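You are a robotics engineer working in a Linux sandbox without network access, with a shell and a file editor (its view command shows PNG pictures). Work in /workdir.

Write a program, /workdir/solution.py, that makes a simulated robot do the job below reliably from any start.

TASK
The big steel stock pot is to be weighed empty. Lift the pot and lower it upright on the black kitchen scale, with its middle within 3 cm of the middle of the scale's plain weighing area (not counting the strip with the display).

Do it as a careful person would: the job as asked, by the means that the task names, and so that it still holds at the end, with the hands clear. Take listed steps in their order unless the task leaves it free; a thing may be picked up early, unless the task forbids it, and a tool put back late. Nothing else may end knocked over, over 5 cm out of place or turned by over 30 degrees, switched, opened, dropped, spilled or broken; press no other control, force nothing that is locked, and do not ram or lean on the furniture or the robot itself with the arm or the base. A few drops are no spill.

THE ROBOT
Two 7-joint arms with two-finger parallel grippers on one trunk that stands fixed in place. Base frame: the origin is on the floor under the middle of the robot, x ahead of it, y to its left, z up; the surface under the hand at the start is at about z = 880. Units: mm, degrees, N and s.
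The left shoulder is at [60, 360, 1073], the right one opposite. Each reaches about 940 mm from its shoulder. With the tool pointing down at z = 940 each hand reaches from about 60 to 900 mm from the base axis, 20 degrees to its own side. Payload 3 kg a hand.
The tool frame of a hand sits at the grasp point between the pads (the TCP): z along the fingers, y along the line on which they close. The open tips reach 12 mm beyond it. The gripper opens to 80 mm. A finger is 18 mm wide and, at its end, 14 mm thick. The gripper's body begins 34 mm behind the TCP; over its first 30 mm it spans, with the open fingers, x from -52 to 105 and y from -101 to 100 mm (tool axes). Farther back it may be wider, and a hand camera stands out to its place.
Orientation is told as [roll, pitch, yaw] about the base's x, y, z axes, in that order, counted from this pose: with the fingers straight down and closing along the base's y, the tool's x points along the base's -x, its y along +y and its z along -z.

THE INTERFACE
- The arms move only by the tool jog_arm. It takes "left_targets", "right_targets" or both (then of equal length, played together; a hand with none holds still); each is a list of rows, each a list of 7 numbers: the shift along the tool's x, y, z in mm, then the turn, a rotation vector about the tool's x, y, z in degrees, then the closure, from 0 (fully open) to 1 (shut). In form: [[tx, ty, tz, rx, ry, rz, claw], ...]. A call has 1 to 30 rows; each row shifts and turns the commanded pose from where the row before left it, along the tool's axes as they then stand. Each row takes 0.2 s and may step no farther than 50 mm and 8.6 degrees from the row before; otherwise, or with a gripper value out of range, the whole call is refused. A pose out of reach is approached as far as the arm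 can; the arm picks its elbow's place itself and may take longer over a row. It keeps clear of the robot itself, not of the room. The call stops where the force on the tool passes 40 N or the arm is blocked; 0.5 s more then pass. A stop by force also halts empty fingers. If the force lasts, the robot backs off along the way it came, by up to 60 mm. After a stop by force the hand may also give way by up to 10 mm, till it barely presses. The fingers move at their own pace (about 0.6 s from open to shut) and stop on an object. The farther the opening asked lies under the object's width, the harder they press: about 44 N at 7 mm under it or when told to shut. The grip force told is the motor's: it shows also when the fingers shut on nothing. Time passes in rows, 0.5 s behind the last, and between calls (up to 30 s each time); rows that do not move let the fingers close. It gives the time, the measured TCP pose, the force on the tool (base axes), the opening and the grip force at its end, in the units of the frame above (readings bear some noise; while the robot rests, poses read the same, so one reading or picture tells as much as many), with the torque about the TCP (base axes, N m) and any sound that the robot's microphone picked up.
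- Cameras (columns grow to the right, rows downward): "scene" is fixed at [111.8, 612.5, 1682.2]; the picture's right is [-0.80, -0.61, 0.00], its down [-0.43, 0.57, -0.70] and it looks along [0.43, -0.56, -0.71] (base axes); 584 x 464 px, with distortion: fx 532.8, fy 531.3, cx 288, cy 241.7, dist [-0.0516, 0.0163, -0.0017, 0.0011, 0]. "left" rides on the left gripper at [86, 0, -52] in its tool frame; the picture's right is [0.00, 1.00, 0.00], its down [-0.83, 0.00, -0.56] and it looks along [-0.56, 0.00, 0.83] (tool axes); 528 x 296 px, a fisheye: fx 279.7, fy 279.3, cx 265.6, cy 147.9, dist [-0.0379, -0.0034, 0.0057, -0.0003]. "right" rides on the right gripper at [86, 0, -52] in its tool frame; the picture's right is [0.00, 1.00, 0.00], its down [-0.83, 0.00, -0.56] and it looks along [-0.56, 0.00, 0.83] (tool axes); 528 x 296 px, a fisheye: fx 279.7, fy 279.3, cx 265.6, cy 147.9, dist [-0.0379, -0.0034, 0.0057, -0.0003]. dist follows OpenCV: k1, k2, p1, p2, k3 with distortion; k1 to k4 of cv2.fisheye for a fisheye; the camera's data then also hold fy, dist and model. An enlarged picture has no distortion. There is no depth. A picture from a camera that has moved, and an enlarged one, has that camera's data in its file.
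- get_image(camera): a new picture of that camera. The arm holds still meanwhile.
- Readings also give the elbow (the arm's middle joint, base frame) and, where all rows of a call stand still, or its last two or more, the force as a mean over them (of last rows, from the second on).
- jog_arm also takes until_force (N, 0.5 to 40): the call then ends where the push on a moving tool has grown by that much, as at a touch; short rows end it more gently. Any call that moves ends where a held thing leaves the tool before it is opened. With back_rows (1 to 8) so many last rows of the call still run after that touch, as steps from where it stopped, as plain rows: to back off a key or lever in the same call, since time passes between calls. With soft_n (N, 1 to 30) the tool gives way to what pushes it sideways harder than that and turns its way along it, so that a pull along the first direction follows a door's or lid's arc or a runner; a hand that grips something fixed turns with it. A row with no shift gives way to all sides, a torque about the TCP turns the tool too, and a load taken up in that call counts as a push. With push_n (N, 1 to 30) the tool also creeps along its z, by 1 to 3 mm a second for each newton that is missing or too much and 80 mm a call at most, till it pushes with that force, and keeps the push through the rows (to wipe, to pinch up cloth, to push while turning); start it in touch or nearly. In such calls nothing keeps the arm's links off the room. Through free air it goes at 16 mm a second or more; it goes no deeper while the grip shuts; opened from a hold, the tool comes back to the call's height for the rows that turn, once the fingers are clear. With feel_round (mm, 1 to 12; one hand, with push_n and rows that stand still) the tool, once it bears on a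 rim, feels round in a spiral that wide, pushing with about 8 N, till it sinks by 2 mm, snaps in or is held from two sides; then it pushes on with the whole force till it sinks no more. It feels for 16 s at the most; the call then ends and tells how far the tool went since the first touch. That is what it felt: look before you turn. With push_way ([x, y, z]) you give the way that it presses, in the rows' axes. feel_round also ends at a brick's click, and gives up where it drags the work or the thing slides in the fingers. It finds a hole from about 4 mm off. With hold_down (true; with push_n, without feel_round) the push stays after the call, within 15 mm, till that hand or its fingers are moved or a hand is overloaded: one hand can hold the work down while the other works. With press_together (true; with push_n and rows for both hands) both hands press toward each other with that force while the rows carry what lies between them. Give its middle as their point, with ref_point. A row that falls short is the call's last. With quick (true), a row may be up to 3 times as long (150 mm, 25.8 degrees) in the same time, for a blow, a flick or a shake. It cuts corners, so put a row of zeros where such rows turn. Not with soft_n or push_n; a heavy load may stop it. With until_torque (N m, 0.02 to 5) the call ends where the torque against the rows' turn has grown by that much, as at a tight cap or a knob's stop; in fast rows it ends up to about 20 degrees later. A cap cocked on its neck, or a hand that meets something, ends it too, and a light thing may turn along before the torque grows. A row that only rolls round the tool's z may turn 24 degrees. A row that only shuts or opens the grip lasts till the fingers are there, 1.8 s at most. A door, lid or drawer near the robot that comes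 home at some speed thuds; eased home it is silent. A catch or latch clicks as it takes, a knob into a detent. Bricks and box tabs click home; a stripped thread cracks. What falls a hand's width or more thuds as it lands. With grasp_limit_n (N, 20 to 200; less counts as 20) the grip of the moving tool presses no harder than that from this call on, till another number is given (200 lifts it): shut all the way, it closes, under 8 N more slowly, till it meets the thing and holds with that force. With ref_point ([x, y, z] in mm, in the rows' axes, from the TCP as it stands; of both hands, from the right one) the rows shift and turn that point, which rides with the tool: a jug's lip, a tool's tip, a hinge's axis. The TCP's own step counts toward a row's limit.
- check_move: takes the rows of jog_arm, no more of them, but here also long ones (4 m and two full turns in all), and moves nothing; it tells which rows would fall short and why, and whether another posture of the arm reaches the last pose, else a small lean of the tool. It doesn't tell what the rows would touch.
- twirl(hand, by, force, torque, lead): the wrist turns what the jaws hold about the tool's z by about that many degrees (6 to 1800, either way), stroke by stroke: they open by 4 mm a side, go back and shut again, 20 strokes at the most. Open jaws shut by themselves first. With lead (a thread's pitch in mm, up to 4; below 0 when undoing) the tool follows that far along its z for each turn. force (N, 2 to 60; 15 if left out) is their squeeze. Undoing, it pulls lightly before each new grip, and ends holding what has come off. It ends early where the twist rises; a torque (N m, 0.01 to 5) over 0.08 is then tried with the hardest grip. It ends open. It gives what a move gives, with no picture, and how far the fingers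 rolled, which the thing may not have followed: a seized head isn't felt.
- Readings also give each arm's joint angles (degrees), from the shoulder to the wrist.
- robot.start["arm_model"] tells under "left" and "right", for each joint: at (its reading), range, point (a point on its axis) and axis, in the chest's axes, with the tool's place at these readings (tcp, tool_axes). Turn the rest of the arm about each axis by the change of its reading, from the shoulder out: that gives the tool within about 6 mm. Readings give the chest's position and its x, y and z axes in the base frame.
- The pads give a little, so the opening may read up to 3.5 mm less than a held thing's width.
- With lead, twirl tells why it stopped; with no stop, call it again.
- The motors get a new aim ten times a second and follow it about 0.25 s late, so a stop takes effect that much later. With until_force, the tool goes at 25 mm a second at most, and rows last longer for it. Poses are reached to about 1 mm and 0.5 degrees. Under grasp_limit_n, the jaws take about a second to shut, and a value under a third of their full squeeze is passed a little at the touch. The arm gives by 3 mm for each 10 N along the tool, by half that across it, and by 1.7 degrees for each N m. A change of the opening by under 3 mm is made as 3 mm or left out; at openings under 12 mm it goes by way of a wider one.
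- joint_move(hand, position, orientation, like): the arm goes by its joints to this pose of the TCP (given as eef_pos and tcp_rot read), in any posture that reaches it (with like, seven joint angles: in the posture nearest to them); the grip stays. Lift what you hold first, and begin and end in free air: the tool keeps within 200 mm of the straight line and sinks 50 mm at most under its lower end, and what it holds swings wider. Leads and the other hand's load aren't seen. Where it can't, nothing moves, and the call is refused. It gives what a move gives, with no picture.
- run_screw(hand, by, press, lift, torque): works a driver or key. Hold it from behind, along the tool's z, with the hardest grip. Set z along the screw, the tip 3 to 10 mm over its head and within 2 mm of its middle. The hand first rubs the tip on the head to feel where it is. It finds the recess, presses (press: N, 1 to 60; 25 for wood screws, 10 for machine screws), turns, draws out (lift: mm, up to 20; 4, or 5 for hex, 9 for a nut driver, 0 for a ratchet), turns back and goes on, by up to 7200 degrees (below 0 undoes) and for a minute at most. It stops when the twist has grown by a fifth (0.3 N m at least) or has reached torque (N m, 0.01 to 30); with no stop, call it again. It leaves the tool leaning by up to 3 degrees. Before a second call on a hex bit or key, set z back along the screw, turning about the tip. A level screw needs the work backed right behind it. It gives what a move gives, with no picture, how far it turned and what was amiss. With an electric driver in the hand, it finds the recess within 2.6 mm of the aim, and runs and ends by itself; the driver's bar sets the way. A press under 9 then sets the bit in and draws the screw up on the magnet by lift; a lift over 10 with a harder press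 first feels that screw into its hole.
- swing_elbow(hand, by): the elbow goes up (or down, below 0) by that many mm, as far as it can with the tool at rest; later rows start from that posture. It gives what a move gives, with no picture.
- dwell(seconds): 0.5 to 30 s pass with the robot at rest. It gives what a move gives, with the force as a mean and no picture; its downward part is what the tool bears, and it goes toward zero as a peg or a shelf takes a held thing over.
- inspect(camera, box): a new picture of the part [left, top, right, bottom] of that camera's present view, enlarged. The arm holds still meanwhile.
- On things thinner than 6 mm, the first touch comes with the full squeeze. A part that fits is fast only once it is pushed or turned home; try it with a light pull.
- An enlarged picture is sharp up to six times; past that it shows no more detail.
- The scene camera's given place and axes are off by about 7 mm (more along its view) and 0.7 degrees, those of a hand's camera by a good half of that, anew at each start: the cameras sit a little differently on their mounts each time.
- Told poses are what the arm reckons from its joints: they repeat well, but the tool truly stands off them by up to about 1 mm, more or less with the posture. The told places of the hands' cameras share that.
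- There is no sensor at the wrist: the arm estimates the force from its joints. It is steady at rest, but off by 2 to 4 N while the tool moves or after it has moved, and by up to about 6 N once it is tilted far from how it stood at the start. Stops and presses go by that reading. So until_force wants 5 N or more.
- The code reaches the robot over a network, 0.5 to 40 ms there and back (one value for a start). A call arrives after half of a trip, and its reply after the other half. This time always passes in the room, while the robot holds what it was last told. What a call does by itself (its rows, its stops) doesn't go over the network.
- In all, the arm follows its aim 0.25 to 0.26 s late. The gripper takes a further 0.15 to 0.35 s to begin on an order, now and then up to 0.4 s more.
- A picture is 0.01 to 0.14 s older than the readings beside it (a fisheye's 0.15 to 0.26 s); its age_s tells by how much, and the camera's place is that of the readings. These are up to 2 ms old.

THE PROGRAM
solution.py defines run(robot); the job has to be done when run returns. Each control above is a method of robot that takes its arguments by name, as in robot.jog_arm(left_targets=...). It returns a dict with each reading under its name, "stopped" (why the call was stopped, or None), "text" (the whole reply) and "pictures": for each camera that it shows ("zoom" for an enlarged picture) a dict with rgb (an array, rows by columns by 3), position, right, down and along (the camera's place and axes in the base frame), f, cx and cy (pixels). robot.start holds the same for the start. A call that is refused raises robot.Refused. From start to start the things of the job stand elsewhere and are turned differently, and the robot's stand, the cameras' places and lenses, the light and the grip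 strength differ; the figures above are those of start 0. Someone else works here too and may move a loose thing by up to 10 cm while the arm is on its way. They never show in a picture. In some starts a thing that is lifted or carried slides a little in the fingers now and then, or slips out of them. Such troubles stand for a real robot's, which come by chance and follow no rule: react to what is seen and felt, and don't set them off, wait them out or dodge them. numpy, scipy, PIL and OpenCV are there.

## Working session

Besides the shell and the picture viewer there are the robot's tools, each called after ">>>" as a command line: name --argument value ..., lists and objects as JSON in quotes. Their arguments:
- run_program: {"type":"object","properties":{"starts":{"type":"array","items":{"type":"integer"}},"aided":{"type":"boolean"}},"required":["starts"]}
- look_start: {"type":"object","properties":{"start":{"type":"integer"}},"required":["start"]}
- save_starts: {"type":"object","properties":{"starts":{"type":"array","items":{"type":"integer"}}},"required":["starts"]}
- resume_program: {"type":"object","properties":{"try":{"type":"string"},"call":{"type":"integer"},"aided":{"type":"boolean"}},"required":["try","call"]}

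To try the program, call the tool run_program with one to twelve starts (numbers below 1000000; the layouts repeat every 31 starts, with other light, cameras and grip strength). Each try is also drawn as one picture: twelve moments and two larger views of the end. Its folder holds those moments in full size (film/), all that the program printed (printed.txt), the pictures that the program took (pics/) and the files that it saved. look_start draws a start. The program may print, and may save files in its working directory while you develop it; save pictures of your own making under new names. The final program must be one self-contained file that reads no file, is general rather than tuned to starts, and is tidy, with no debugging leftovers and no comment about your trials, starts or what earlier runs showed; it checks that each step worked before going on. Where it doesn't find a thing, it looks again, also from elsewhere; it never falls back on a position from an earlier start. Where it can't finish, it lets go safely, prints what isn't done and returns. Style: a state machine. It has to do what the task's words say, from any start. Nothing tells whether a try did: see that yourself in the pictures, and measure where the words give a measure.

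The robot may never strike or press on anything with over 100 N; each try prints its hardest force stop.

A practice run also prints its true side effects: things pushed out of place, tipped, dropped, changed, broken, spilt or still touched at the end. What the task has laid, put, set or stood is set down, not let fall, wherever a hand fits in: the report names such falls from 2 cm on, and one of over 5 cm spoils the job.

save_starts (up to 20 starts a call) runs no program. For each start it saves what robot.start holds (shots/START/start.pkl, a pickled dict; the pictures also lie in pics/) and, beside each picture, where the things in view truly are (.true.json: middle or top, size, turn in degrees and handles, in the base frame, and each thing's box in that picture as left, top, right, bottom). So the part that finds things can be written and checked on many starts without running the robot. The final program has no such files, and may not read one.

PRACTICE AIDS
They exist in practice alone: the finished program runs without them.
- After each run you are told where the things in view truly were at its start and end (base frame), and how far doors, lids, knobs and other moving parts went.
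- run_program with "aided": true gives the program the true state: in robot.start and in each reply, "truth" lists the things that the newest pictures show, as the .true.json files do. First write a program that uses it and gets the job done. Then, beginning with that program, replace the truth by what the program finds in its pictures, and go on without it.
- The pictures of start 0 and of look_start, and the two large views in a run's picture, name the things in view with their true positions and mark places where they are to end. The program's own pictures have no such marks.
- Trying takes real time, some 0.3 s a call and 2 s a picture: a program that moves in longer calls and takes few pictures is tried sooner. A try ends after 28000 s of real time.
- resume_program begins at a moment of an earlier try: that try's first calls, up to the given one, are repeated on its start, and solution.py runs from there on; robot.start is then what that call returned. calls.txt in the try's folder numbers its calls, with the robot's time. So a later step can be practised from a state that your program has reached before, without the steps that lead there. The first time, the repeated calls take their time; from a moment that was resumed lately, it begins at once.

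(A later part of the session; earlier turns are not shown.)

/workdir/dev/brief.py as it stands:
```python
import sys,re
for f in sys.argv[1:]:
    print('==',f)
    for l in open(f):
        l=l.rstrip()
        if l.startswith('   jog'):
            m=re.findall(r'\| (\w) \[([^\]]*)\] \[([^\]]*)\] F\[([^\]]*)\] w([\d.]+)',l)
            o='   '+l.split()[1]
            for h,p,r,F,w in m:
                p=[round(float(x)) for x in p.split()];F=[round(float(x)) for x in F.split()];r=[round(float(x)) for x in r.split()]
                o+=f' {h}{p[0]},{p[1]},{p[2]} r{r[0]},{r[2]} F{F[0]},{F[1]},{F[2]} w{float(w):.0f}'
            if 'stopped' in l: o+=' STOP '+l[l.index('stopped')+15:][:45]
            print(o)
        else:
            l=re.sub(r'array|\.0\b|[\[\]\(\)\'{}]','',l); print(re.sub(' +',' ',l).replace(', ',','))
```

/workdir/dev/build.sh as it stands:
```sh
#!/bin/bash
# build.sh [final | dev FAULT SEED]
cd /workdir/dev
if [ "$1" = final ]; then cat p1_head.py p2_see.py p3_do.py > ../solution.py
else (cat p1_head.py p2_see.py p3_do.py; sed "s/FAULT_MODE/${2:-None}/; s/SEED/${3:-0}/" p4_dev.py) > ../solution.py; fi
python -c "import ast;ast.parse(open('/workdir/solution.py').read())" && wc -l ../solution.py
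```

>>> run_program --starts '[39,43,50,32,34,36]' --aided true

```text
start 39: the program ran to its end; ended at 213 s after 211 calls; force stops 0; side effects: none; picture: runs/007_start39/film.png
truly, at the start (base frame, mm): stock pot middle [446.0, 194.0, 976.0], turned -90.0 degrees; kitchen scale pan top [598.0, -90.0, 898.0], turned -90.0 degrees; kitchen scale middle [580.0, -90.0, 889.0], turned -90.0 degrees; kitchen scale tare button middle [494.0, -145.0, 899.0], slid to -0.0 (shut 0.0, open 2.0); beaker middle [750.0, -210.0, 935.0], turned -90.0 degrees; spray bottle trigger middle [932.0, -244.0, 1105.0], turned to -0.0 degrees (shut 0.0, open 20.0); coffee cup middle [818.0, 302.0, 913.0], turned -148.0 degrees; highball glass middle [780.0, -340.0, 952.0], turned -90.0 degrees; hardness meter middle [547.0, -323.0, 889.0], turned -93.0 degrees; probe thermometer middle [627.0, -323.0, 889.0], turned -86.0 degrees; dessert spoon middle [360.0, -285.0, 887.0], turned 0.0 degrees; probe thermometer power button middle [632.0, -404.0, 902.0], slid to -0.0 (shut 0.0, open 4.0); hardness meter power button middle [543.0, -404.0, 902.0], slid to -0.0 (shut 0.0, open 4.0); spray bottle middle [920.0, -210.0, 1015.0], turned 110.0 degrees; small shallow steel pan middle [860.0, -50.0, 912.0], turned -90.0 degrees; fork middle [300.0, -250.0, 886.0], turned 0.0 degrees
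truly, at the end (base frame, mm): stock pot middle [607.0, -90.0, 994.0], turned -98.0 degrees; kitchen scale pan top [598.0, -90.0, 898.0], turned -90.0 degrees; kitchen scale tare button middle [494.0, -145.0, 899.0], slid to -0.0 (shut 0.0, open 2.0); dessert spoon middle [360.0, -285.0, 887.0], turned 0.0 degrees; fork middle [300.0, -250.0, 886.0], turned 0.0 degrees; hardness meter middle [547.0, -323.0, 889.0], turned -93.0 degrees; kitchen scale middle [580.0, -90.0, 889.0], turned -90.0 degrees; hardness meter power button middle [543.0, -404.0, 902.0], slid to -0.0 (shut 0.0, open 4.0); probe thermometer middle [627.0, -323.0, 889.0], turned -86.0 degrees; beaker middle [750.0, -210.0, 935.0], turned -90.0 degrees; probe thermometer power button middle [632.0, -404.0, 902.0], slid to -0.0 (shut 0.0, open 4.0)
truly, parts that move: kitchen scale tare button slides from 0 (shut) to 2 (open) mm: -0 at the start, -0 to -0 on the way, -0 at the end; spray bottle trigger turns from 0 (shut) to 20 (open) degrees: -0 at the start, -0 to -0 on the way, -0 at the end; probe thermometer power button slides from 0 (shut) to 4 (open) mm: -0 at the start, -0 to -0 on the way, -0 at the end; hardness meter power button slides from 0 (shut) to 4 (open) mm: -0 at the start, -0 to -0 on the way, -0 at the end; spoon drawer slides from 0 (shut) to 368 (open) mm: 0 at the start, 0 to 0 on the way, 0 at the end; fork drawer slides from 0 (shut) to 368 (open) mm: 0 at the start, 0 to 0 on the way, 0 at the end
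The pot stands on the scale.
SU IN AP GR LI SD LE IN AP GR LI CA3 SD LE IN AP GR LI CA SD LE IN AP GR LI CA SD LE IN AP GR LI CA4 SD LE IN AP GR LI CA6 SD LE IN

start 43: the program ran to its end; ended at 74 s after 77 calls; force stops 0; side effects: none; picture: runs/007_start43/film.png
truly, at the start (base frame, mm): stock pot middle [628.0, 245.0, 976.0], turned -90.0 degrees; kitchen scale pan top [648.0, -7.0, 898.0], turned -90.0 degrees; beaker middle [800.0, -127.0, 935.0], turned -90.0 degrees; kitchen scale tare button middle [544.0, -62.0, 899.0], slid to -0.0 (shut 0.0, open 2.0); highball glass middle [830.0, -257.0, 952.0], turned -90.0 degrees; kitchen scale middle [630.0, -7.0, 889.0], turned -90.0 degrees; probe thermometer middle [677.0, -240.0, 889.0], turned -86.0 degrees; hardness meter middle [597.0, -240.0, 889.0], turned -93.0 degrees; probe thermometer power button middle [682.0, -321.0, 902.0], slid to -0.0 (shut 0.0, open 4.0); hardness meter power button middle [593.0, -321.0, 902.0], slid to -0.0 (shut 0.0, open 4.0); spray bottle trigger middle [982.0, -161.0, 1105.0], turned to -0.0 degrees (shut 0.0, open 20.0); dessert spoon middle [410.0, -202.0, 887.0], turned 0.0 degrees; spray bottle middle [970.0, -127.0, 1015.0], turned 110.0 degrees; pint glass middle [950.0, -257.0, 955.0], turned -90.0 degrees; fork middle [350.0, -167.0, 886.0], turned 0.0 degrees; small shallow steel pan middle [910.0, 33.0, 912.0], turned -90.0 degrees
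truly, at the end (base frame, mm): stock pot middle [656.0, -2.0, 994.0], turned -86.0 degrees; kitchen scale pan top [648.0, -7.0, 898.0], turned -90.0 degrees; kitchen scale tare button middle [544.0, -62.0, 899.0], slid to -0.0 (shut 0.0, open 2.0); dessert spoon middle [410.0, -202.0, 887.0], turned 0.0 degrees; fork middle [350.0, -167.0, 886.0], turned 0.0 degrees; kitchen scale middle [630.0, -7.0, 889.0], turned -90.0 degrees; hardness meter middle [597.0, -240.0, 889.0], turned -93.0 degrees; hardness meter power button middle [593.0, -321.0, 902.0], slid to -0.0 (shut 0.0, open 4.0); beaker middle [800.0, -127.0, 935.0], turned -90.0 degrees; probe thermometer middle [677.0, -240.0, 889.0], turned -86.0 degrees
truly, parts that move: kitchen scale tare button slides from 0 (shut) to 2 (open) mm: -0 at the start, -0 to -0 on the way, -0 at the end; probe thermometer power button slides from 0 (shut) to 4 (open) mm: -0 at the start, -0 to -0 on the way, -0 at the end; hardness meter power button slides from 0 (shut) to 4 (open) mm: -0 at the start, -0 to -0 on the way, -0 at the end; spray bottle trigger turns from 0 (shut) to 20 (open) degrees: -0 at the start, -0 to -0 on the way, -0 at the end; spoon drawer slides from 0 (shut) to 368 (open) mm: 0 at the start, 0 to 0 on the way, 0 at the end
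The pot stands on the scale.
SU IN AP GR LI CA5 SD LE IN AP GR LI CA5 SD LE IN

start 50: the program ran to its end; ended at 83 s after 95 calls; force stops 0; side effects: none; picture: runs/007_start50/film.png
truly, at the start (base frame, mm): stock pot middle [384.0, 216.0, 976.0], turned -90.0 degrees; kitchen scale pan top [598.0, -83.0, 898.0], turned -90.0 degrees; kitchen scale tare button middle [494.0, -138.0, 899.0], slid to -0.0 (shut 0.0, open 2.0); kitchen scale middle [580.0, -83.0, 889.0], turned -90.0 degrees; dessert spoon middle [360.0, -278.0, 887.0], turned 0.0 degrees; fork middle [300.0, -243.0, 886.0], turned 0.0 degrees; beaker middle [750.0, -203.0, 935.0], turned -90.0 degrees; hardness meter middle [547.0, -316.0, 889.0], turned -93.0 degrees; coffee cup middle [818.0, 309.0, 913.0], turned -148.0 degrees
truly, at the end (base frame, mm): stock pot middle [608.0, -82.0, 994.0], turned -89.0 degrees; kitchen scale tare button middle [494.0, -138.0, 899.0], slid to -0.0 (shut 0.0, open 2.0); dessert spoon middle [360.0, -278.0, 887.0], turned 0.0 degrees; fork middle [300.0, -243.0, 886.0], turned 0.0 degrees; kitchen scale middle [580.0, -83.0, 889.0], turned -90.0 degrees; hardness meter middle [547.0, -316.0, 889.0], turned -93.0 degrees; hardness meter power button middle [543.0, -397.0, 902.0], slid to -0.0 (shut 0.0, open 4.0); probe thermometer middle [627.0, -316.0, 889.0], turned -86.0 degrees; beaker middle [750.0, -203.0, 935.0], turned -90.0 degrees; probe thermometer power button middle [632.0, -397.0, 902.0], slid to -0.0 (shut 0.0, open 4.0)
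truly, parts that move: kitchen scale tare button slides from 0 (shut) to 2 (open) mm: -0 at the start, -0 to -0 on the way, -0 at the end; spoon drawer slides from 0 (shut) to 368 (open) mm: 0 at the start, 0 to 0 on the way, 0 at the end; fork drawer slides from 0 (shut) to 368 (open) mm: 0 at the start, 0 to 0 on the way, 0 at the end; hardness meter power button slides from 0 (shut) to 4 (open) mm: -0 at the start, -0 to -0 on the way, -0 at the end; probe thermometer power button slides from 0 (shut) to 4 (open) mm: -0 at the start, -0 to -0 on the way, -0 at the end
The pot stands on the scale.
SU IN AP GR LI CA6 SD LE IN AP GR LI CA10 SD LE IN

start 32: the program ran to its end; ended at 73 s after 80 calls; force stops 0; side effects: none; picture: runs/007_start32/film.png
truly, at the start (base frame, mm): stock pot middle [483.0, 205.0, 976.0], turned -90.0 degrees; kitchen scale pan top [598.0, -86.0, 898.0], turned -90.0 degrees; beaker middle [750.0, -206.0, 935.0], turned -90.0 degrees; kitchen scale tare button middle [494.0, -141.0, 899.0], slid to -0.0 (shut 0.0, open 2.0); kitchen scale middle [580.0, -86.0, 889.0], turned -90.0 degrees; hardness meter middle [547.0, -319.0, 889.0], turned -93.0 degrees; probe thermometer middle [627.0, -319.0, 889.0], turned -86.0 degrees; highball glass middle [780.0, -336.0, 952.0], turned -90.0 degrees; hardness meter power button middle [543.0, -400.0, 902.0], slid to -0.0 (shut 0.0, open 4.0); probe thermometer power button middle [632.0, -400.0, 902.0], slid to -0.0 (shut 0.0, open 4.0); dessert spoon middle [360.0, -281.0, 887.0], turned 0.0 degrees; spray bottle trigger middle [932.0, -241.0, 1105.0], turned to -0.0 degrees (shut 0.0, open 20.0); fork middle [300.0, -246.0, 886.0], turned 0.0 degrees;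 spray bottle middle [920.0, -207.0, 1015.0], turned 110.0 degrees; pint glass middle [900.0, -336.0, 955.0], turned -90.0 degrees; small shallow steel pan middle [860.0, -46.0, 912.0], turned -90.0 degrees
truly, at the end (base frame, mm): stock pot middle [605.0, -81.0, 994.0], turned -89.0 degrees; kitchen scale pan top [598.0, -85.0, 898.0], turned -90.0 degrees; kitchen scale tare button middle [494.0, -141.0, 899.0], slid to -0.0 (shut 0.0, open 2.0); dessert spoon middle [360.0, -281.0, 887.0], turned 0.0 degrees; fork middle [300.0, -246.0, 886.0], turned 0.0 degrees; kitchen scale middle [580.0, -86.0, 889.0], turned -90.0 degrees; hardness meter middle [547.0, -319.0, 889.0], turned -93.0 degrees; hardness meter power button middle [543.0, -400.0, 902.0], slid to -0.0 (shut 0.0, open 4.0); probe thermometer middle [627.0, -319.0, 889.0], turned -86.0 degrees; beaker middle [750.0, -206.0, 935.0], turned -90.0 degrees; probe thermometer power button middle [632.0, -400.0, 902.0], slid to -0.0 (shut 0.0, open 4.0)
truly, parts that move: kitchen scale tare button slides from 0 (shut) to 2 (open) mm: -0 at the start, -0 to -0 on the way, -0 at the end; hardness meter power button slides from 0 (shut) to 4 (open) mm: -0 at the start, -0 to -0 on the way, -0 at the end; probe thermometer power button slides from 0 (shut) to 4 (open) mm: -0 at the start, -0 to -0 on the way, -0 at the end; spray bottle trigger turns from 0 (shut) to 20 (open) degrees: -0 at the start, -0 to -0 on the way, -0 at the end; spoon drawer slides from 0 (shut) to 368 (open) mm: 0 at the start, 0 to 0 on the way, 0 at the end; fork drawer slides from 0 (shut) to 368 (open) mm: 0 at the start, 0 to 0 on the way, 0 at the end
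The pot stands on the scale.
SU IN AP GR LI CA7 SD LE IN AP GR LI CA4 SD LE IN

start 34: the program ran to its end; ended at 72 s after 77 calls; force stops 0; side effects: none; picture: runs/007_start34/film.png
truly, at the start (base frame, mm): stock pot middle [491.0, 161.0, 976.0], turned -90.0 degrees; kitchen scale pan top [598.0, -95.0, 898.0], turned -90.0 degrees; kitchen scale tare button middle [494.0, -150.0, 899.0], slid to -0.0 (shut 0.0, open 2.0); kitchen scale middle [580.0, -95.0, 889.0], turned -90.0 degrees; beaker middle [750.0, -215.0, 935.0], turned -90.0 degrees; hardness meter middle [547.0, -328.0, 889.0], turned -93.0 degrees; probe thermometer middle [627.0, -328.0, 889.0], turned -86.0 degrees; dessert spoon middle [360.0, -290.0, 887.0], turned 0.0 degrees; hardness meter power button middle [543.0, -409.0, 902.0], slid to -0.0 (shut 0.0, open 4.0); highball glass middle [780.0, -345.0, 952.0], turned -90.0 degrees; probe thermometer power button middle [632.0, -409.0, 902.0], slid to -0.0 (shut 0.0, open 4.0); fork middle [300.0, -255.0, 886.0], turned 0.0 degrees; spray bottle trigger middle [932.0, -249.0, 1105.0], turned to -0.0 degrees (shut 0.0, open 20.0); spray bottle middle [920.0, -215.0, 1015.0], turned 110.0 degrees; small shallow steel pan middle [860.0, -55.0, 912.0], turned -90.0 degrees; pint glass middle [900.0, -345.0, 955.0], turned -90.0 degrees
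truly, at the end (base frame, mm): stock pot middle [605.0, -95.0, 994.0], turned -89.0 degrees; kitchen scale tare button middle [494.0, -149.0, 899.0], slid to -0.0 (shut 0.0, open 2.0); dessert spoon middle [360.0, -290.0, 887.0], turned 0.0 degrees; fork middle [300.0, -255.0, 886.0], turned 0.0 degrees; hardness meter middle [547.0, -328.0, 889.0], turned -93.0 degrees; kitchen scale middle [580.0, -94.0, 889.0], turned -90.0 degrees; hardness meter power button middle [543.0, -409.0, 902.0], slid to -0.0 (shut 0.0, open 4.0); probe thermometer middle [627.0, -328.0, 889.0], turned -86.0 degrees; beaker middle [750.0, -215.0, 935.0], turned -90.0 degrees; probe thermometer power button middle [632.0, -409.0, 902.0], slid to -0.0 (shut 0.0, open 4.0)
truly, parts that move: kitchen scale tare button slides from 0 (shut) to 2 (open) mm: -0 at the start, -0 to -0 on the way, -0 at the end; hardness meter power button slides from 0 (shut) to 4 (open) mm: -0 at the start, -0 to -0 on the way, -0 at the end; probe thermometer power button slides from 0 (shut) to 4 (open) mm: -0 at the start, -0 to -0 on the way, -0 at the end; spray bottle trigger turns from 0 (shut) to 20 (open) degrees: -0 at the start, -0 to -0 on the way, -0 at the end; spoon drawer slides from 0 (shut) to 368 (open) mm: 0 at the start, 0 to 0 on the way, 0 at the end; fork drawer slides from 0 (shut) to 368 (open) mm: 0 at the start, 0 to 0 on the way, 0 at the end
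The pot stands on the scale.
SU IN AP GR LI CA7 SD LE IN AP GR LI CA3 SD LE IN

start 36: the program ran to its end; ended at 107 s after 112 calls; force stops 0; side effects: none; picture: runs/007_start36/film.png
truly, at the start (base frame, mm): stock pot middle [440.0, 240.0, 976.0], turned -90.0 degrees; kitchen scale pan top [598.0, -30.0, 898.0], turned -90.0 degrees; kitchen scale tare button middle [494.0, -85.0, 899.0], slid to -0.0 (shut 0.0, open 2.0); kitchen scale middle [580.0, -30.0, 889.0], turned -90.0 degrees; beaker middle [750.0, -150.0, 935.0], turned -90.0 degrees; hardness meter middle [547.0, -263.0, 889.0], turned -93.0 degrees; coffee cup middle [818.0, 363.0, 913.0], turned -148.0 degrees; dessert spoon middle [360.0, -225.0, 887.0], turned 0.0 degrees; probe thermometer middle [627.0, -263.0, 889.0], turned -86.0 degrees; hardness meter power button middle [543.0, -344.0, 902.0], slid to -0.0 (shut 0.0, open 4.0); highball glass middle [780.0, -280.0, 952.0], turned -90.0 degrees; probe thermometer power button middle [632.0, -344.0, 902.0], slid to -0.0 (shut 0.0, open 4.0); spray bottle trigger middle [932.0, -185.0, 1105.0], turned to -0.0 degrees (shut 0.0, open 20.0); fork middle [300.0, -190.0, 886.0], turned 0.0 degrees; soup bowl middle [875.0, 215.0, 907.0], turned 64.0 degrees; spray bottle middle [920.0, -150.0, 1015.0], turned 110.0 degrees
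truly, at the end (base frame, mm): stock pot middle [600.0, -22.0, 994.0], turned -86.0 degrees; kitchen scale pan top [598.0, -30.0, 898.0], turned -90.0 degrees; kitchen scale tare button middle [494.0, -85.0, 899.0], slid to -0.0 (shut 0.0, open 2.0); dessert spoon middle [360.0, -225.0, 887.0], turned 0.0 degrees; fork middle [300.0, -190.0, 886.0], turned 0.0 degrees; kitchen scale middle [580.0, -30.0, 889.0], turned -90.0 degrees; hardness meter middle [547.0, -263.0, 889.0], turned -93.0 degrees; hardness meter power button middle [543.0, -344.0, 902.0], slid to -0.0 (shut 0.0, open 4.0); beaker middle [750.0, -150.0, 935.0], turned -90.0 degrees; probe thermometer middle [627.0, -263.0, 889.0], turned -86.0 degrees
truly, parts that move: kitchen scale tare button slides from 0 (shut) to 2 (open) mm: -0 at the start, -0 to -0 on the way, -0 at the end; hardness meter power button slides from 0 (shut) to 4 (open) mm: -0 at the start, -0 to -0 on the way, -0 at the end; probe thermometer power button slides from 0 (shut) to 4 (open) mm: -0 at the start, -0 to -0 on the way, -0 at the end; spray bottle trigger turns from 0 (shut) to 20 (open) degrees: -0 at the start, -0 to -0 on the way, -0 at the end; spoon drawer slides from 0 (shut) to 368 (open) mm: 0 at the start, 0 to 0 on the way, 0 at the end; fork drawer slides from 0 (shut) to 368 (open) mm: 0 at the start, 0 to 0 on the way, 0 at the end
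The pot stands on the scale.
SU IN AP GR LI CA SD LE IN AP GR LI CA3 SD LE IN AP GR LI CA9 SD LE IN
```

```bash
cd /workdir && python dev/brief.py runs/007_start39/log.txt | cut -c1-150 | head -150
```

```text
== runs/007_start39/log.txt
   2.7 l300,221,1339 r0,0 F0,0,-1 w80 r299,-80,1340 r0,0 F1,0,-1 w80
SURVEY -> INSPECT pot 441.8,191.8,1073.1,0.5,0 pan 595.9 -93.7 left,right d TRUE 446,194,976,-90,0 598,-90,898
   7.2 l302,316,1272 r0,0 F0,1,0 w80 r302,67,1271 r0,0 F0,0,-1 w80
INSPECT -> APPROACH pot 442.4,193. ,1071. ,0,0 pan 595.9 -94.4 left,right d TRUE 446,194,976,-90,0 598,-90,898
   9.0 l302,316,1272 r0,0 F0,1,0 w44 r302,67,1271 r0,0 F0,0,-1 w44
   11.0 l383,308,1108 r0,0 F0,0,0 w44 r382,78,1108 r0,0 F0,1,0 w44
   12.3 l443,308,1104 r0,0 F0,-2,0 w44 r443,78,1103 r0,0 F0,1,-1 w44
APPROACH -> GRIP pot 440.4,193.3,1071. ,0,0 pan 595.9 -94.4 left,right d TRUE 446,194,976,-90,0 598,-90,898
   14.4 l440,309,1063 r0,0 F-1,-1,3 w44 r440,77,1063 r0,0 F0,0,0 w44
   15.6 l440,309,1063 r0,0 F-1,-1,3 w14 r440,77,1063 r0,0 F0,0,0 w14
   16.9 l440,309,1048 r0,0 F-1,-1,2 w14 r440,78,1048 r0,0 F0,0,0 w14
   18.2 l441,309,1048 r0,1 F0,-2,1 w5 r440,78,1048 r0,-1 F0,4,0 w5
GRIP -> LIFT pot 440.4,193.3,1071. ,0,0 pan 595.9 -94.4 left,right d l: 23.5,r: 23.3 TRUE 446,193,976,-90,0 598,-90,898
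   19.9 l440,309,1093 r0,0 F-1,0,0 w0 r440,77,1094 r-1,0 F0,0,-12 w8 STOP 7 (left hand): the held thing left the tool; 
LIFT -> SET_DOWN pot 440.4,193.3,1117. ,0,0 pan 595.9 -94.4 left,right d l: 23.5,r: 23.3 TRUE 434,173,997,-84,13 598,-90,898
   21.2 l400,309,1133 r0,0 F-1,-1,0 w0 r440,76,1094 r-2,0 F1,1,-10 w7
   22.2 l400,309,1133 r0,0 F-1,-1,0 w0 r440,77,1094 r-2,0 F1,0,-10 w7 STOP 2 (right hand): the force on the tool changed
   23.3 l400,309,1133 r0,0 F-1,-1,0 w0 r440,76,1093 r-2,0 F0,-3,-7 w7
   24.4 l400,309,1133 r0,0 F-1,-1,0 w0 r440,76,1089 r-2,0 F-1,1,-11 w7
   25.5 l400,309,1133 r0,0 F-1,-1,0 w0 r440,76,1088 r-2,0 F1,-2,-8 w7
   26.6 l400,309,1133 r0,0 F-1,-1,0 w0 r440,76,1085 r-2,0 F-1,-1,-8 w6
   27.7 l400,309,1133 r0,0 F-1,-1,0 w0 r440,76,1082 r-2,0 F0,-1,-6 w6
   28.9 l400,309,1133 r0,0 F-1,-1,0 w0 r439,76,1079 r-2,0 F1,0,-9 w6
   30.0 l400,309,1133 r0,0 F-1,-1,0 w0 r440,76,1077 r-2,0 F1,-2,-8 w6
   31.1 l400,309,1133 r0,0 F-1,-1,0 w0 r439,76,1075 r-2,0 F1,-1,-6 w5
   32.2 l400,309,1133 r0,0 F-1,-1,0 w0 r440,76,1072 r-2,0 F0,0,-9 w5
   33.3 l400,309,1133 r0,0 F-1,-1,0 w0 r439,76,1070 r-1,0 F1,-2,-6 w5
   34.4 l400,309,1133 r0,0 F-1,-1,0 w0 r439,76,1067 r-1,0 F0,0,-8 w5
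   35.5 l400,309,1133 r0,0 F-1,-1,0 w0 r440,76,1064 r-1,0 F-1,-1,-8 w5
   36.7 l400,309,1133 r0,0 F-1,-1,0 w0 r440,76,1062 r-1,0 F0,-1,-7 w4
   37.8 l400,309,1133 r0,0 F-1,-1,0 w0 r440,75,1059 r-1,0 F0,-1,-7 w4
   38.9 l400,309,1133 r0,0 F-1,-1,0 w0 r439,76,1058 r-1,0 F-1,-2,-6 w4
   40.0 l400,309,1133 r0,0 F-1,-1,0 w0 r440,76,1055 r-1,0 F0,-1,-7 w4
   41.1 l400,309,1133 r0,0 F-1,-1,0 w0 r440,75,1053 r-1,0 F0,-2,-6 w4
   42.2 l400,309,1133 r0,0 F-1,-1,0 w0 r440,76,1051 r0,0 F0,-2,-5 w4
   43.4 l400,309,1133 r0,0 F-1,-1,0 w0 r440,75,1050 r0,0 F0,-3,-3 w4
   44.5 l400,309,1133 r0,0 F-1,-1,0 w0 r440,76,1049 r0,0 F-1,-4,0 w4
SET_DOWN -> LET_GO pot 439.8,192.9,1117. ,0,0 pan 595.9 -94.4 left,right d l: -32,r: 23.3 TRUE 434,190,976,-84,0 598,-90,898
   46.4 l400,309,1133 r0,0 F-1,-1,0 w24 r440,76,1051 r0,0 F0,2,1 w24
   47.9 l400,309,1133 r0,0 F-1,-1,0 w24 r440,76,1068 r-1,0 F0,1,-1 w24
   49.0 l400,309,1133 r0,0 F-1,-1,0 w44 r440,76,1068 r-1,0 F0,1,-1 w44
   50.8 l399,309,1133 r0,0 F-1,-1,0 w44 r441,76,1104 r0,0 F-1,1,-2 w44
   52.1 l340,309,1138 r0,0 F1,0,0 w44 r381,76,1110 r0,0 F0,0,1 w44
LET_GO -> INSPECT pot 439.8,192.9,1117. ,0,0 pan 595.9 -94.4 left,right d l: -32,r: 23.3 TRUE 435,190,976,-84,0 598,-90,898
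   54.0 l300,317,1271 r0,0 F1,0,1 w44 r299,67,1271 r0,0 F-1,1,1 w44
INSPECT -> APPROACH pot 431.3,188.3,1071. ,0,5 pan 596.1 -94.3 left,right d l: -32,r: 23.3 TRUE 435,190,976,-84,0 598,-90,898
   56.5 l361,304,1109 r0,5 F0,1,1 w44 r382,74,1107 r0,5 F-1,0,1 w44
   57.8 l421,303,1102 r0,5 F-1,0,2 w44 r441,73,1104 r0,5 F1,0,-1 w44
APPROACH -> GRIP pot 429.7,188.7,1071. ,0,5 pan 596.1 -94.3 left,right d l: -32,r: 23.3 TRUE 435,190,976,-84,0 598,-90,898
   60.0 l420,304,1064 r0,5 F0,-1,2 w44 r439,74,1063 r0,5 F-1,-1,1 w44
   61.3 l420,304,1064 r0,5 F0,-1,2 w14 r439,74,1063 r0,5 F-1,-1,1 w14
   62.7 l419,304,1047 r0,5 F0,0,2 w14 r440,74,1047 r0,5 F0,-1,2 w14
   63.8 l419,304,1047 r0,6 F0,-2,2 w5 r440,75,1047 r0,4 F-1,3,2 w5
GRIP -> LIFT pot 429.7,188.7,1071. ,0,5 pan 596.1 -94.3 left,right d l: 23.7,r: 24 TRUE 435,190,976,-84,0 598,-90,898
   65.7 l419,304,1092 r0,6 F0,0,-10 w5 r440,74,1094 r0,4 F0,0,-8 w5
LIFT -> CARRY pot 429.7,188.7,1117. ,0,5 pan 596.1 -94.3 left,right d l: 23.7,r: 24 TRUE 434,190,1020,-84,0 598,-90,898
   67.4 l437,276,1092 r0,5 F-1,0,-9 w5 r457,46,1094 r0,4 F-1,2,-7 w5
CARRY -> CARRY pot 429.7,189.1,1117. ,0,0 pan 595.4 -93.8 left,right d l: 23.2,r: 20 TRUE 451,161,1020,-84,0 598,-90,898
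   69.0 l454,249,1090 r1,5 F2,2,-11 w5 r474,18,1093 r1,6 F-2,-3,0 w7
CARRY -> CARRY pot 447. ,161.1,1117. ,0,0 pan 595.5 -93.4 left,right d l: 23.7,r: 21 TRUE 463,138,1012,-86,3 598,-90,898
CARRY -> SET_DOWN pot 464.4,133.5,1117. ,0,0 pan 595.3 -93.7 left,right d l: 21.7,r: 9 TRUE 463,138,1012,-86,3 598,-90,898
   71.7 l455,249,1054 r1,5 F4,-1,-11 w5 r474,18,1060 r1,6 F-2,-1,2 w4 STOP 8 (right hand): the force on the tool changed
   72.8 l454,249,1052 r1,5 F4,1,-9 w4 r475,18,1060 r1,6 F-2,-2,1 w4
   73.9 l454,249,1050 r0,5 F4,1,-7 w4 r474,18,1060 r0,6 F-3,-2,1 w4
   75.0 l454,249,1049 r0,5 F3,0,-6 w4 r474,19,1060 r0,6 F-3,-1,1 w4
   76.1 l455,248,1048 r0,5 F4,-1,-1 w4 r474,18,1060 r0,6 F-2,1,1 w4
   77.2 l455,248,1048 r0,5 F3,0,4 w4 r474,18,1060 r0,6 F-2,1,1 w4
SET_DOWN -> LET_GO pot 464.4,133.5,1117. ,0,0 pan 595.3 -93.7 left,right d l: 21.7,r: 9 TRUE 465,133,976,-86,0 598,-90,898
   79.2 l455,248,1048 r0,6 F1,-2,0 w24 r474,19,1061 r0,5 F0,0,0 w24
   80.7 l454,248,1067 r0,4 F0,-2,-2 w24 r474,18,1070 r0,6 F2,1,0 w24
   81.8 l454,248,1067 r0,4 F0,-2,-2 w44 r474,18,1070 r0,6 F2,1,0 w44
   83.5 l455,248,1101 r0,5 F1,-3,0 w44 r474,18,1101 r0,6 F0,1,-1 w44
   84.9 l395,248,1106 r0,5 F-1,0,2 w44 r414,18,1106 r0,6 F1,1,0 w44
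LET_GO -> INSPECT pot 464.4,133.5,1117. ,0,0 pan 595.3 -93.7 left,right d l: 21.7,r: 9 TRUE 465,133,976,-86,0 598,-90,898
   86.8 l324,258,1271 r0,0 F1,-2,1 w44 r325,8,1271 r0,0 F0,1,0 w44
INSPECT -> APPROACH pot 460.9,131.8,1071. ,0,4 pan 593.8 -94.2 left,right d l: 21.7,r: 9 TRUE 465,133,976,-86,0 598,-90,898
   89.3 l393,248,1107 r0,4 F1,0,0 w44 r409,18,1108 r0,4 F0,1,0 w44
   90.6 l452,247,1103 r0,4 F-1,-1,2 w44 r469,16,1103 r0,4 F0,1,-1 w44
APPROACH -> GRIP pot 459.2,132.1,1071. ,0,4 pan 593.8 -94.2 left,right d l: 21.7,r: 9 TRUE 465,133,976,-86,0 598,-90,898
   92.8 l452,247,1064 r0,4 F-2,-3,3 w44 r467,17,1063 r0,4 F0,1,0 w44
   93.9 l452,247,1064 r0,4 F-2,-3,3 w14 r468,17,1063 r0,4 F0,1,0 w14
   95.2 l451,247,1048 r0,4 F-1,-2,3 w14 r467,17,1047 r0,4 F0,0,0 w14
   96.4 l451,247,1048 r0,5 F0,-2,3 w5 r467,18,1047 r0,3 F1,2,1 w5
GRIP -> LIFT pot 459.2,132.1,1071. ,0,4 pan 593.8 -94.2 left,right d l: 23.3,r: 24.4 TRUE 465,133,976,-87,0 598,-90,898
   98.3 l452,249,1088 r1,5 F3,1,-12 w4 r466,17,1092 r1,5 F-5,-2,-5 w7
LIFT -> CARRY pot 459.2,132.1,1117. ,0,4 pan 593.8 -94.2 left,right d l: 23.3,r: 24.4 TRUE 457,137,1011,-90,3 598,-90,898
CARRY -> SET_DOWN pot 459.1,133.2,1117. ,0,0 pan 593.5 -93.7 left,right d l: 19.3,r: 5.4 TRUE 457,137,1011,-90,3 598,-90,898
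   100.6 l452,249,1054 r1,5 F3,2,-9 w4 r466,18,1062 r1,6 F-3,-1,-1 w6 STOP 7 (right hand): the force on the tool changed
   101.7 l452,249,1053 r1,5 F3,4,-8 w4 r467,18,1062 r1,5 F-4,-2,2 w6
   102.8 l452,249,1052 r1,5 F3,4,-7 w4 r467,18,1062 r1,5 F-4,-2,1 w6
   104.0 l452,249,1050 r0,5 F3,3,-5 w4 r467,18,1062 r1,5 F-3,0,1 w6
   105.1 l453,249,1048 r0,5 F2,3,-4 w4 r467,18,1062 r0,5 F-4,0,1 w5
   106.2 l453,249,1048 r0,5 F1,4,1 w4 r467,18,1062 r0,5 F-3,0,1 w5
SET_DOWN -> LET_GO pot 459.1,133.2,1117. ,0,0 pan 593.5 -93.7 left,right d l: 19.3,r: 5.4 TRUE 459,133,976,-90,0 598,-90,898
   107.7 l451,247,1047 r0,4 F-1,0,0 w24 r467,18,1062 r1,5 F0,1,1 w24
   109.2 l453,250,1069 r0,5 F0,1,-2 w24 r467,17,1068 r0,4 F0,0,-1 w24
   110.3 l453,250,1069 r0,5 F0,1,-2 w44 r467,17,1068 r0,4 F0,0,0 w44
   112.1 l453,249,1099 r0,5 F2,-1,-2 w44 r466,18,1099 r0,5 F0,0,0 w44
   113.4 l393,248,1104 r0,5 F0,-2,0 w44 r407,17,1104 r0,5 F0,1,-1 w44
LET_GO -> INSPECT pot 459.1,133.2,1117. ,0,0 pan 593.5 -93.7 left,right d l: 19.3,r: 5.4 TRUE 459,133,976,-91,0 598,-90,898
   115.3 l318,258,1271 r0,0 F0,-1,0 w44 r318,8,1272 r0,0 F1,2,0 w44
INSPECT -> APPROACH pot 454.5,132. ,1071. ,0,-1 pan 596.2 -93.9 left,right d l: 19.3,r: 5.4 TRUE 459,133,976,-91,0 598,-90,898
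   117.8 l396,248,1109 r0,-1 F1,-3,0 w44 r393,17,1108 r0,-1 F0,2,0 w44
   119.1 l458,247,1103 r0,-1 F-1,0,1 w44 r453,16,1103 r0,-1 F0,1,0 w44
APPROACH -> GRIP pot 453.3,132.2,1071. ,0,-1 pan 596.2 -93.9 left,right d l: 19.3,r: 5.4 TRUE 459,133,976,-91,0 598,-90,898
   121.3 l455,248,1063 r0,-1 F0,-1,2 w44 r452,17,1063 r0,-1 F0,1,1 w44
   122.4 l455,248,1063 r0,-1 F0,-2,1 w14 r452,17,1063 r0,-1 F0,1,0 w14
   123.7 l455,247,1048 r0,-1 F0,-1,2 w14 r452,17,1047 r0,-1 F0,1,0 w14
   124.8 l455,247,1048 r0,0 F0,-1,2 w5 r452,17,1047 r0,-2 F0,3,1 w5
GRIP -> LIFT pot 453.3,132.2,1071. ,0,-1 pan 596.2 -93.9 left,right d l: 23.5,r: 23.9 TRUE 459,132,976,-91,0 598,-90,898
   126.8 l456,250,1092 r1,0 F1,4,-13 w5 r451,16,1093 r0,0 F-3,-3,-5 w9
LIFT -> CARRY pot 453.3,132.2,1117. ,0,-1 pan 596.2 -93.9 left,right d l: 23.5,r: 23.9 TRUE 451,142,1008,-94,6 598,-90,898
CARRY -> SET_DOWN pot 453.4,132.9,1117. ,0,0 pan 595.9 -93.8 left,right d l: 21,r: -3.6 TRUE 451,142,1008,-94,6 598,-90,898
   128.4 l455,250,1068 r1,0 F4,4,-10 w5 r451,17,1070 r0,0 F-2,-4,0 w9
   129.5 l455,250,1066 r1,0 F4,5,-8 w5 r451,17,1071 r0,0 F-4,-5,5 w9
   130.6 l456,250,1065 r1,0 F3,7,-7 w5 r451,17,1071 r0,0 F-4,-5,6 w9
   131.8 l456,250,1062 r1,0 F3,7,-7 w5 r451,17,1071 r0,0 F-3,-5,6 w9
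   132.9 l456,250,1060 r1,0 F3,8,-7 w5 r451,17,1071 r0,0 F-3,-5,6 w9
   134.0 l456,251,1058 r1,0 F4,9,-8 w4 r452,17,1071 r1,0 F-4,-5,6 w8
   135.1 l456,250,1055 r1,0 F4,9,-7 w4 r452,17,1072 r0,0 F-3,-4,7 w8
   136.2 l456,251,1053 r1,0 F4,8,-5 w4 r451,18,1072 r0,0 F-3,-2,7 w8
   137.3 l456,250,1051 r0,0 F5,8,-5 w4 r451,18,1072 r0,0 F-3,-4,7 w8
   138.4 l456,251,1049 r0,0 F5,8,-2 w4 r451,18,1072 r0,0 F-3,-2,7 w8
   139.6 l456,250,1048 r0,0 F5,7,0 w4 r451,18,1072 r0,0 F-3,-2,8 w8
   140.7 l456,250,1048 r0,0 F4,8,7 w4 r451,18,1072 r0,0 F-3,-2,8 w8
SET_DOWN -> LET_GO pot 453.4,132.9,1117. ,0,0 pan 595.9 -93.8 left,right d l: 21,r: -3.6 TRUE 452,135,976,-94,0 598,-90,898
   141.8 l455,248,1042 r0,-1 F2,0,1 w24 r451,17,1067 r0,-1 F1,1,0 w24
   143.3 l457,250,1071 r0,0 F-1,0,-3 w24 r451,18,1072 r0,0 F0,0,0 w24
   144.4 l457,250,1071 r0,0 F-2,0,-3 w44 r451,18,1072 r0,0 F0,0,0 w44
   146.1 l456,251,1101 r0,0 F1,-2,0 w44 r452,18,1100 r0,0 F0,1,1 w44
   147.4 l396,251,1106 r0,0 F2,-1,1 w44 r392,18,1105 r1,0 F1,2,1 w44
LET_GO -> INSPECT pot 453.4,132.9,1117. ,0,0 pan 595.9 -93.8 left,right d l: 21,r: -3.6 TRUE 452,135,976,-94,0 598,-90,898
   149.4 l313,258,1270 r0,0 F1,-1,-2 w44 r314,8,1270 r0,0 F0,1,0 w44
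INSPECT -> APPROACH pot 448.2,133.5,1071. ,0,-5 pan 596.2 -93.8 left,right d l: 21,r: -3.6 TRUE 452,135,976,-94,0 598,-90,898
   151.8 l399,248,1109 r0,-5 F1,0,1 w44 r378,18,1108 r0,-5 F0,1,1 w44
   153.1 l459,249,1102 r0,-5 F0,-3,1 w44 r438,19,1102 r0,-5 F0,0,0 w44
APPROACH -> GRIP pot 447.3,133.9,1071. ,0,-5 pan 596.2 -93.8 left,right d l: 21,r: -3.6 TRUE 452,135,976,-94,0 598,-90,898
   155.3 l457,248,1063 r0,-5 F0,-2,4 w44 r437,19,1063 r0,-5 F-1,0,0 w44
   156.4 l457,248,1063 r0,-5 F0,-2,4 w14 r437,19,1063 r0,-5 F-1,0,0 w14
   157.8 l456,248,1047 r0,-5 F1,-1,3 w14 r437,19,1047 r0,-5 F0,0,1 w14
   158.9 l456,249,1047 r0,-5 F1,1,3 w5 r437,19,1047 r0,-6 F1,2,1 w5
GRIP -> LIFT pot 447.3,133.9,1071. ,0,-5 pan 596.2 -93.8 left,right d l: 24.2,r: 23.6 TRUE 452,133,976,-94,0 598,-90,898
   160.8 l457,249,1093 r0,-5 F1,-1,-9 w5 r437,19,1093 r0,-5 F2,2,-8 w5
LIFT -> CARRY pot 447.3,133.9,1117. ,0,-5 pan 596.2 -93.8 left,right d l: 24.2,r: 23.6 TRUE 452,133,1022,-94,0 598,-90,898
   162.6 l476,221,1093 r0,-5 F0,1,-8 w5 r457,-9,1093 r0,-5 F0,2,-8 w5
CARRY -> CARRY pot 447.,134.,1117.,0,0 pan 596. -93.4 left,right d l: 24.2,r: 24.1 TRUE 471,105,1021,-94,0 598,-90,898
   164.4 l496,193,1093 r0,-5 F1,2,-7 w5 r477,-37,1094 r0,-5 F-1,-1,-6 w5
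CARRY -> CARRY pot 466.8,106.2,1117. ,0,0 pan 595.6 -93. left,right d l: 24.2,r: 24.6 TRUE 490,78,1021,-94,1 598,-90,898
   166.0 l515,165,1093 r0,-5 F1,0,-9 w5 r496,-65,1094 r0,-5 F-1,0,-7 w5
```

```bash
cd /workdir && dev/build.sh dev "'scale'" 1
```

```text
753 ../solution.py
```

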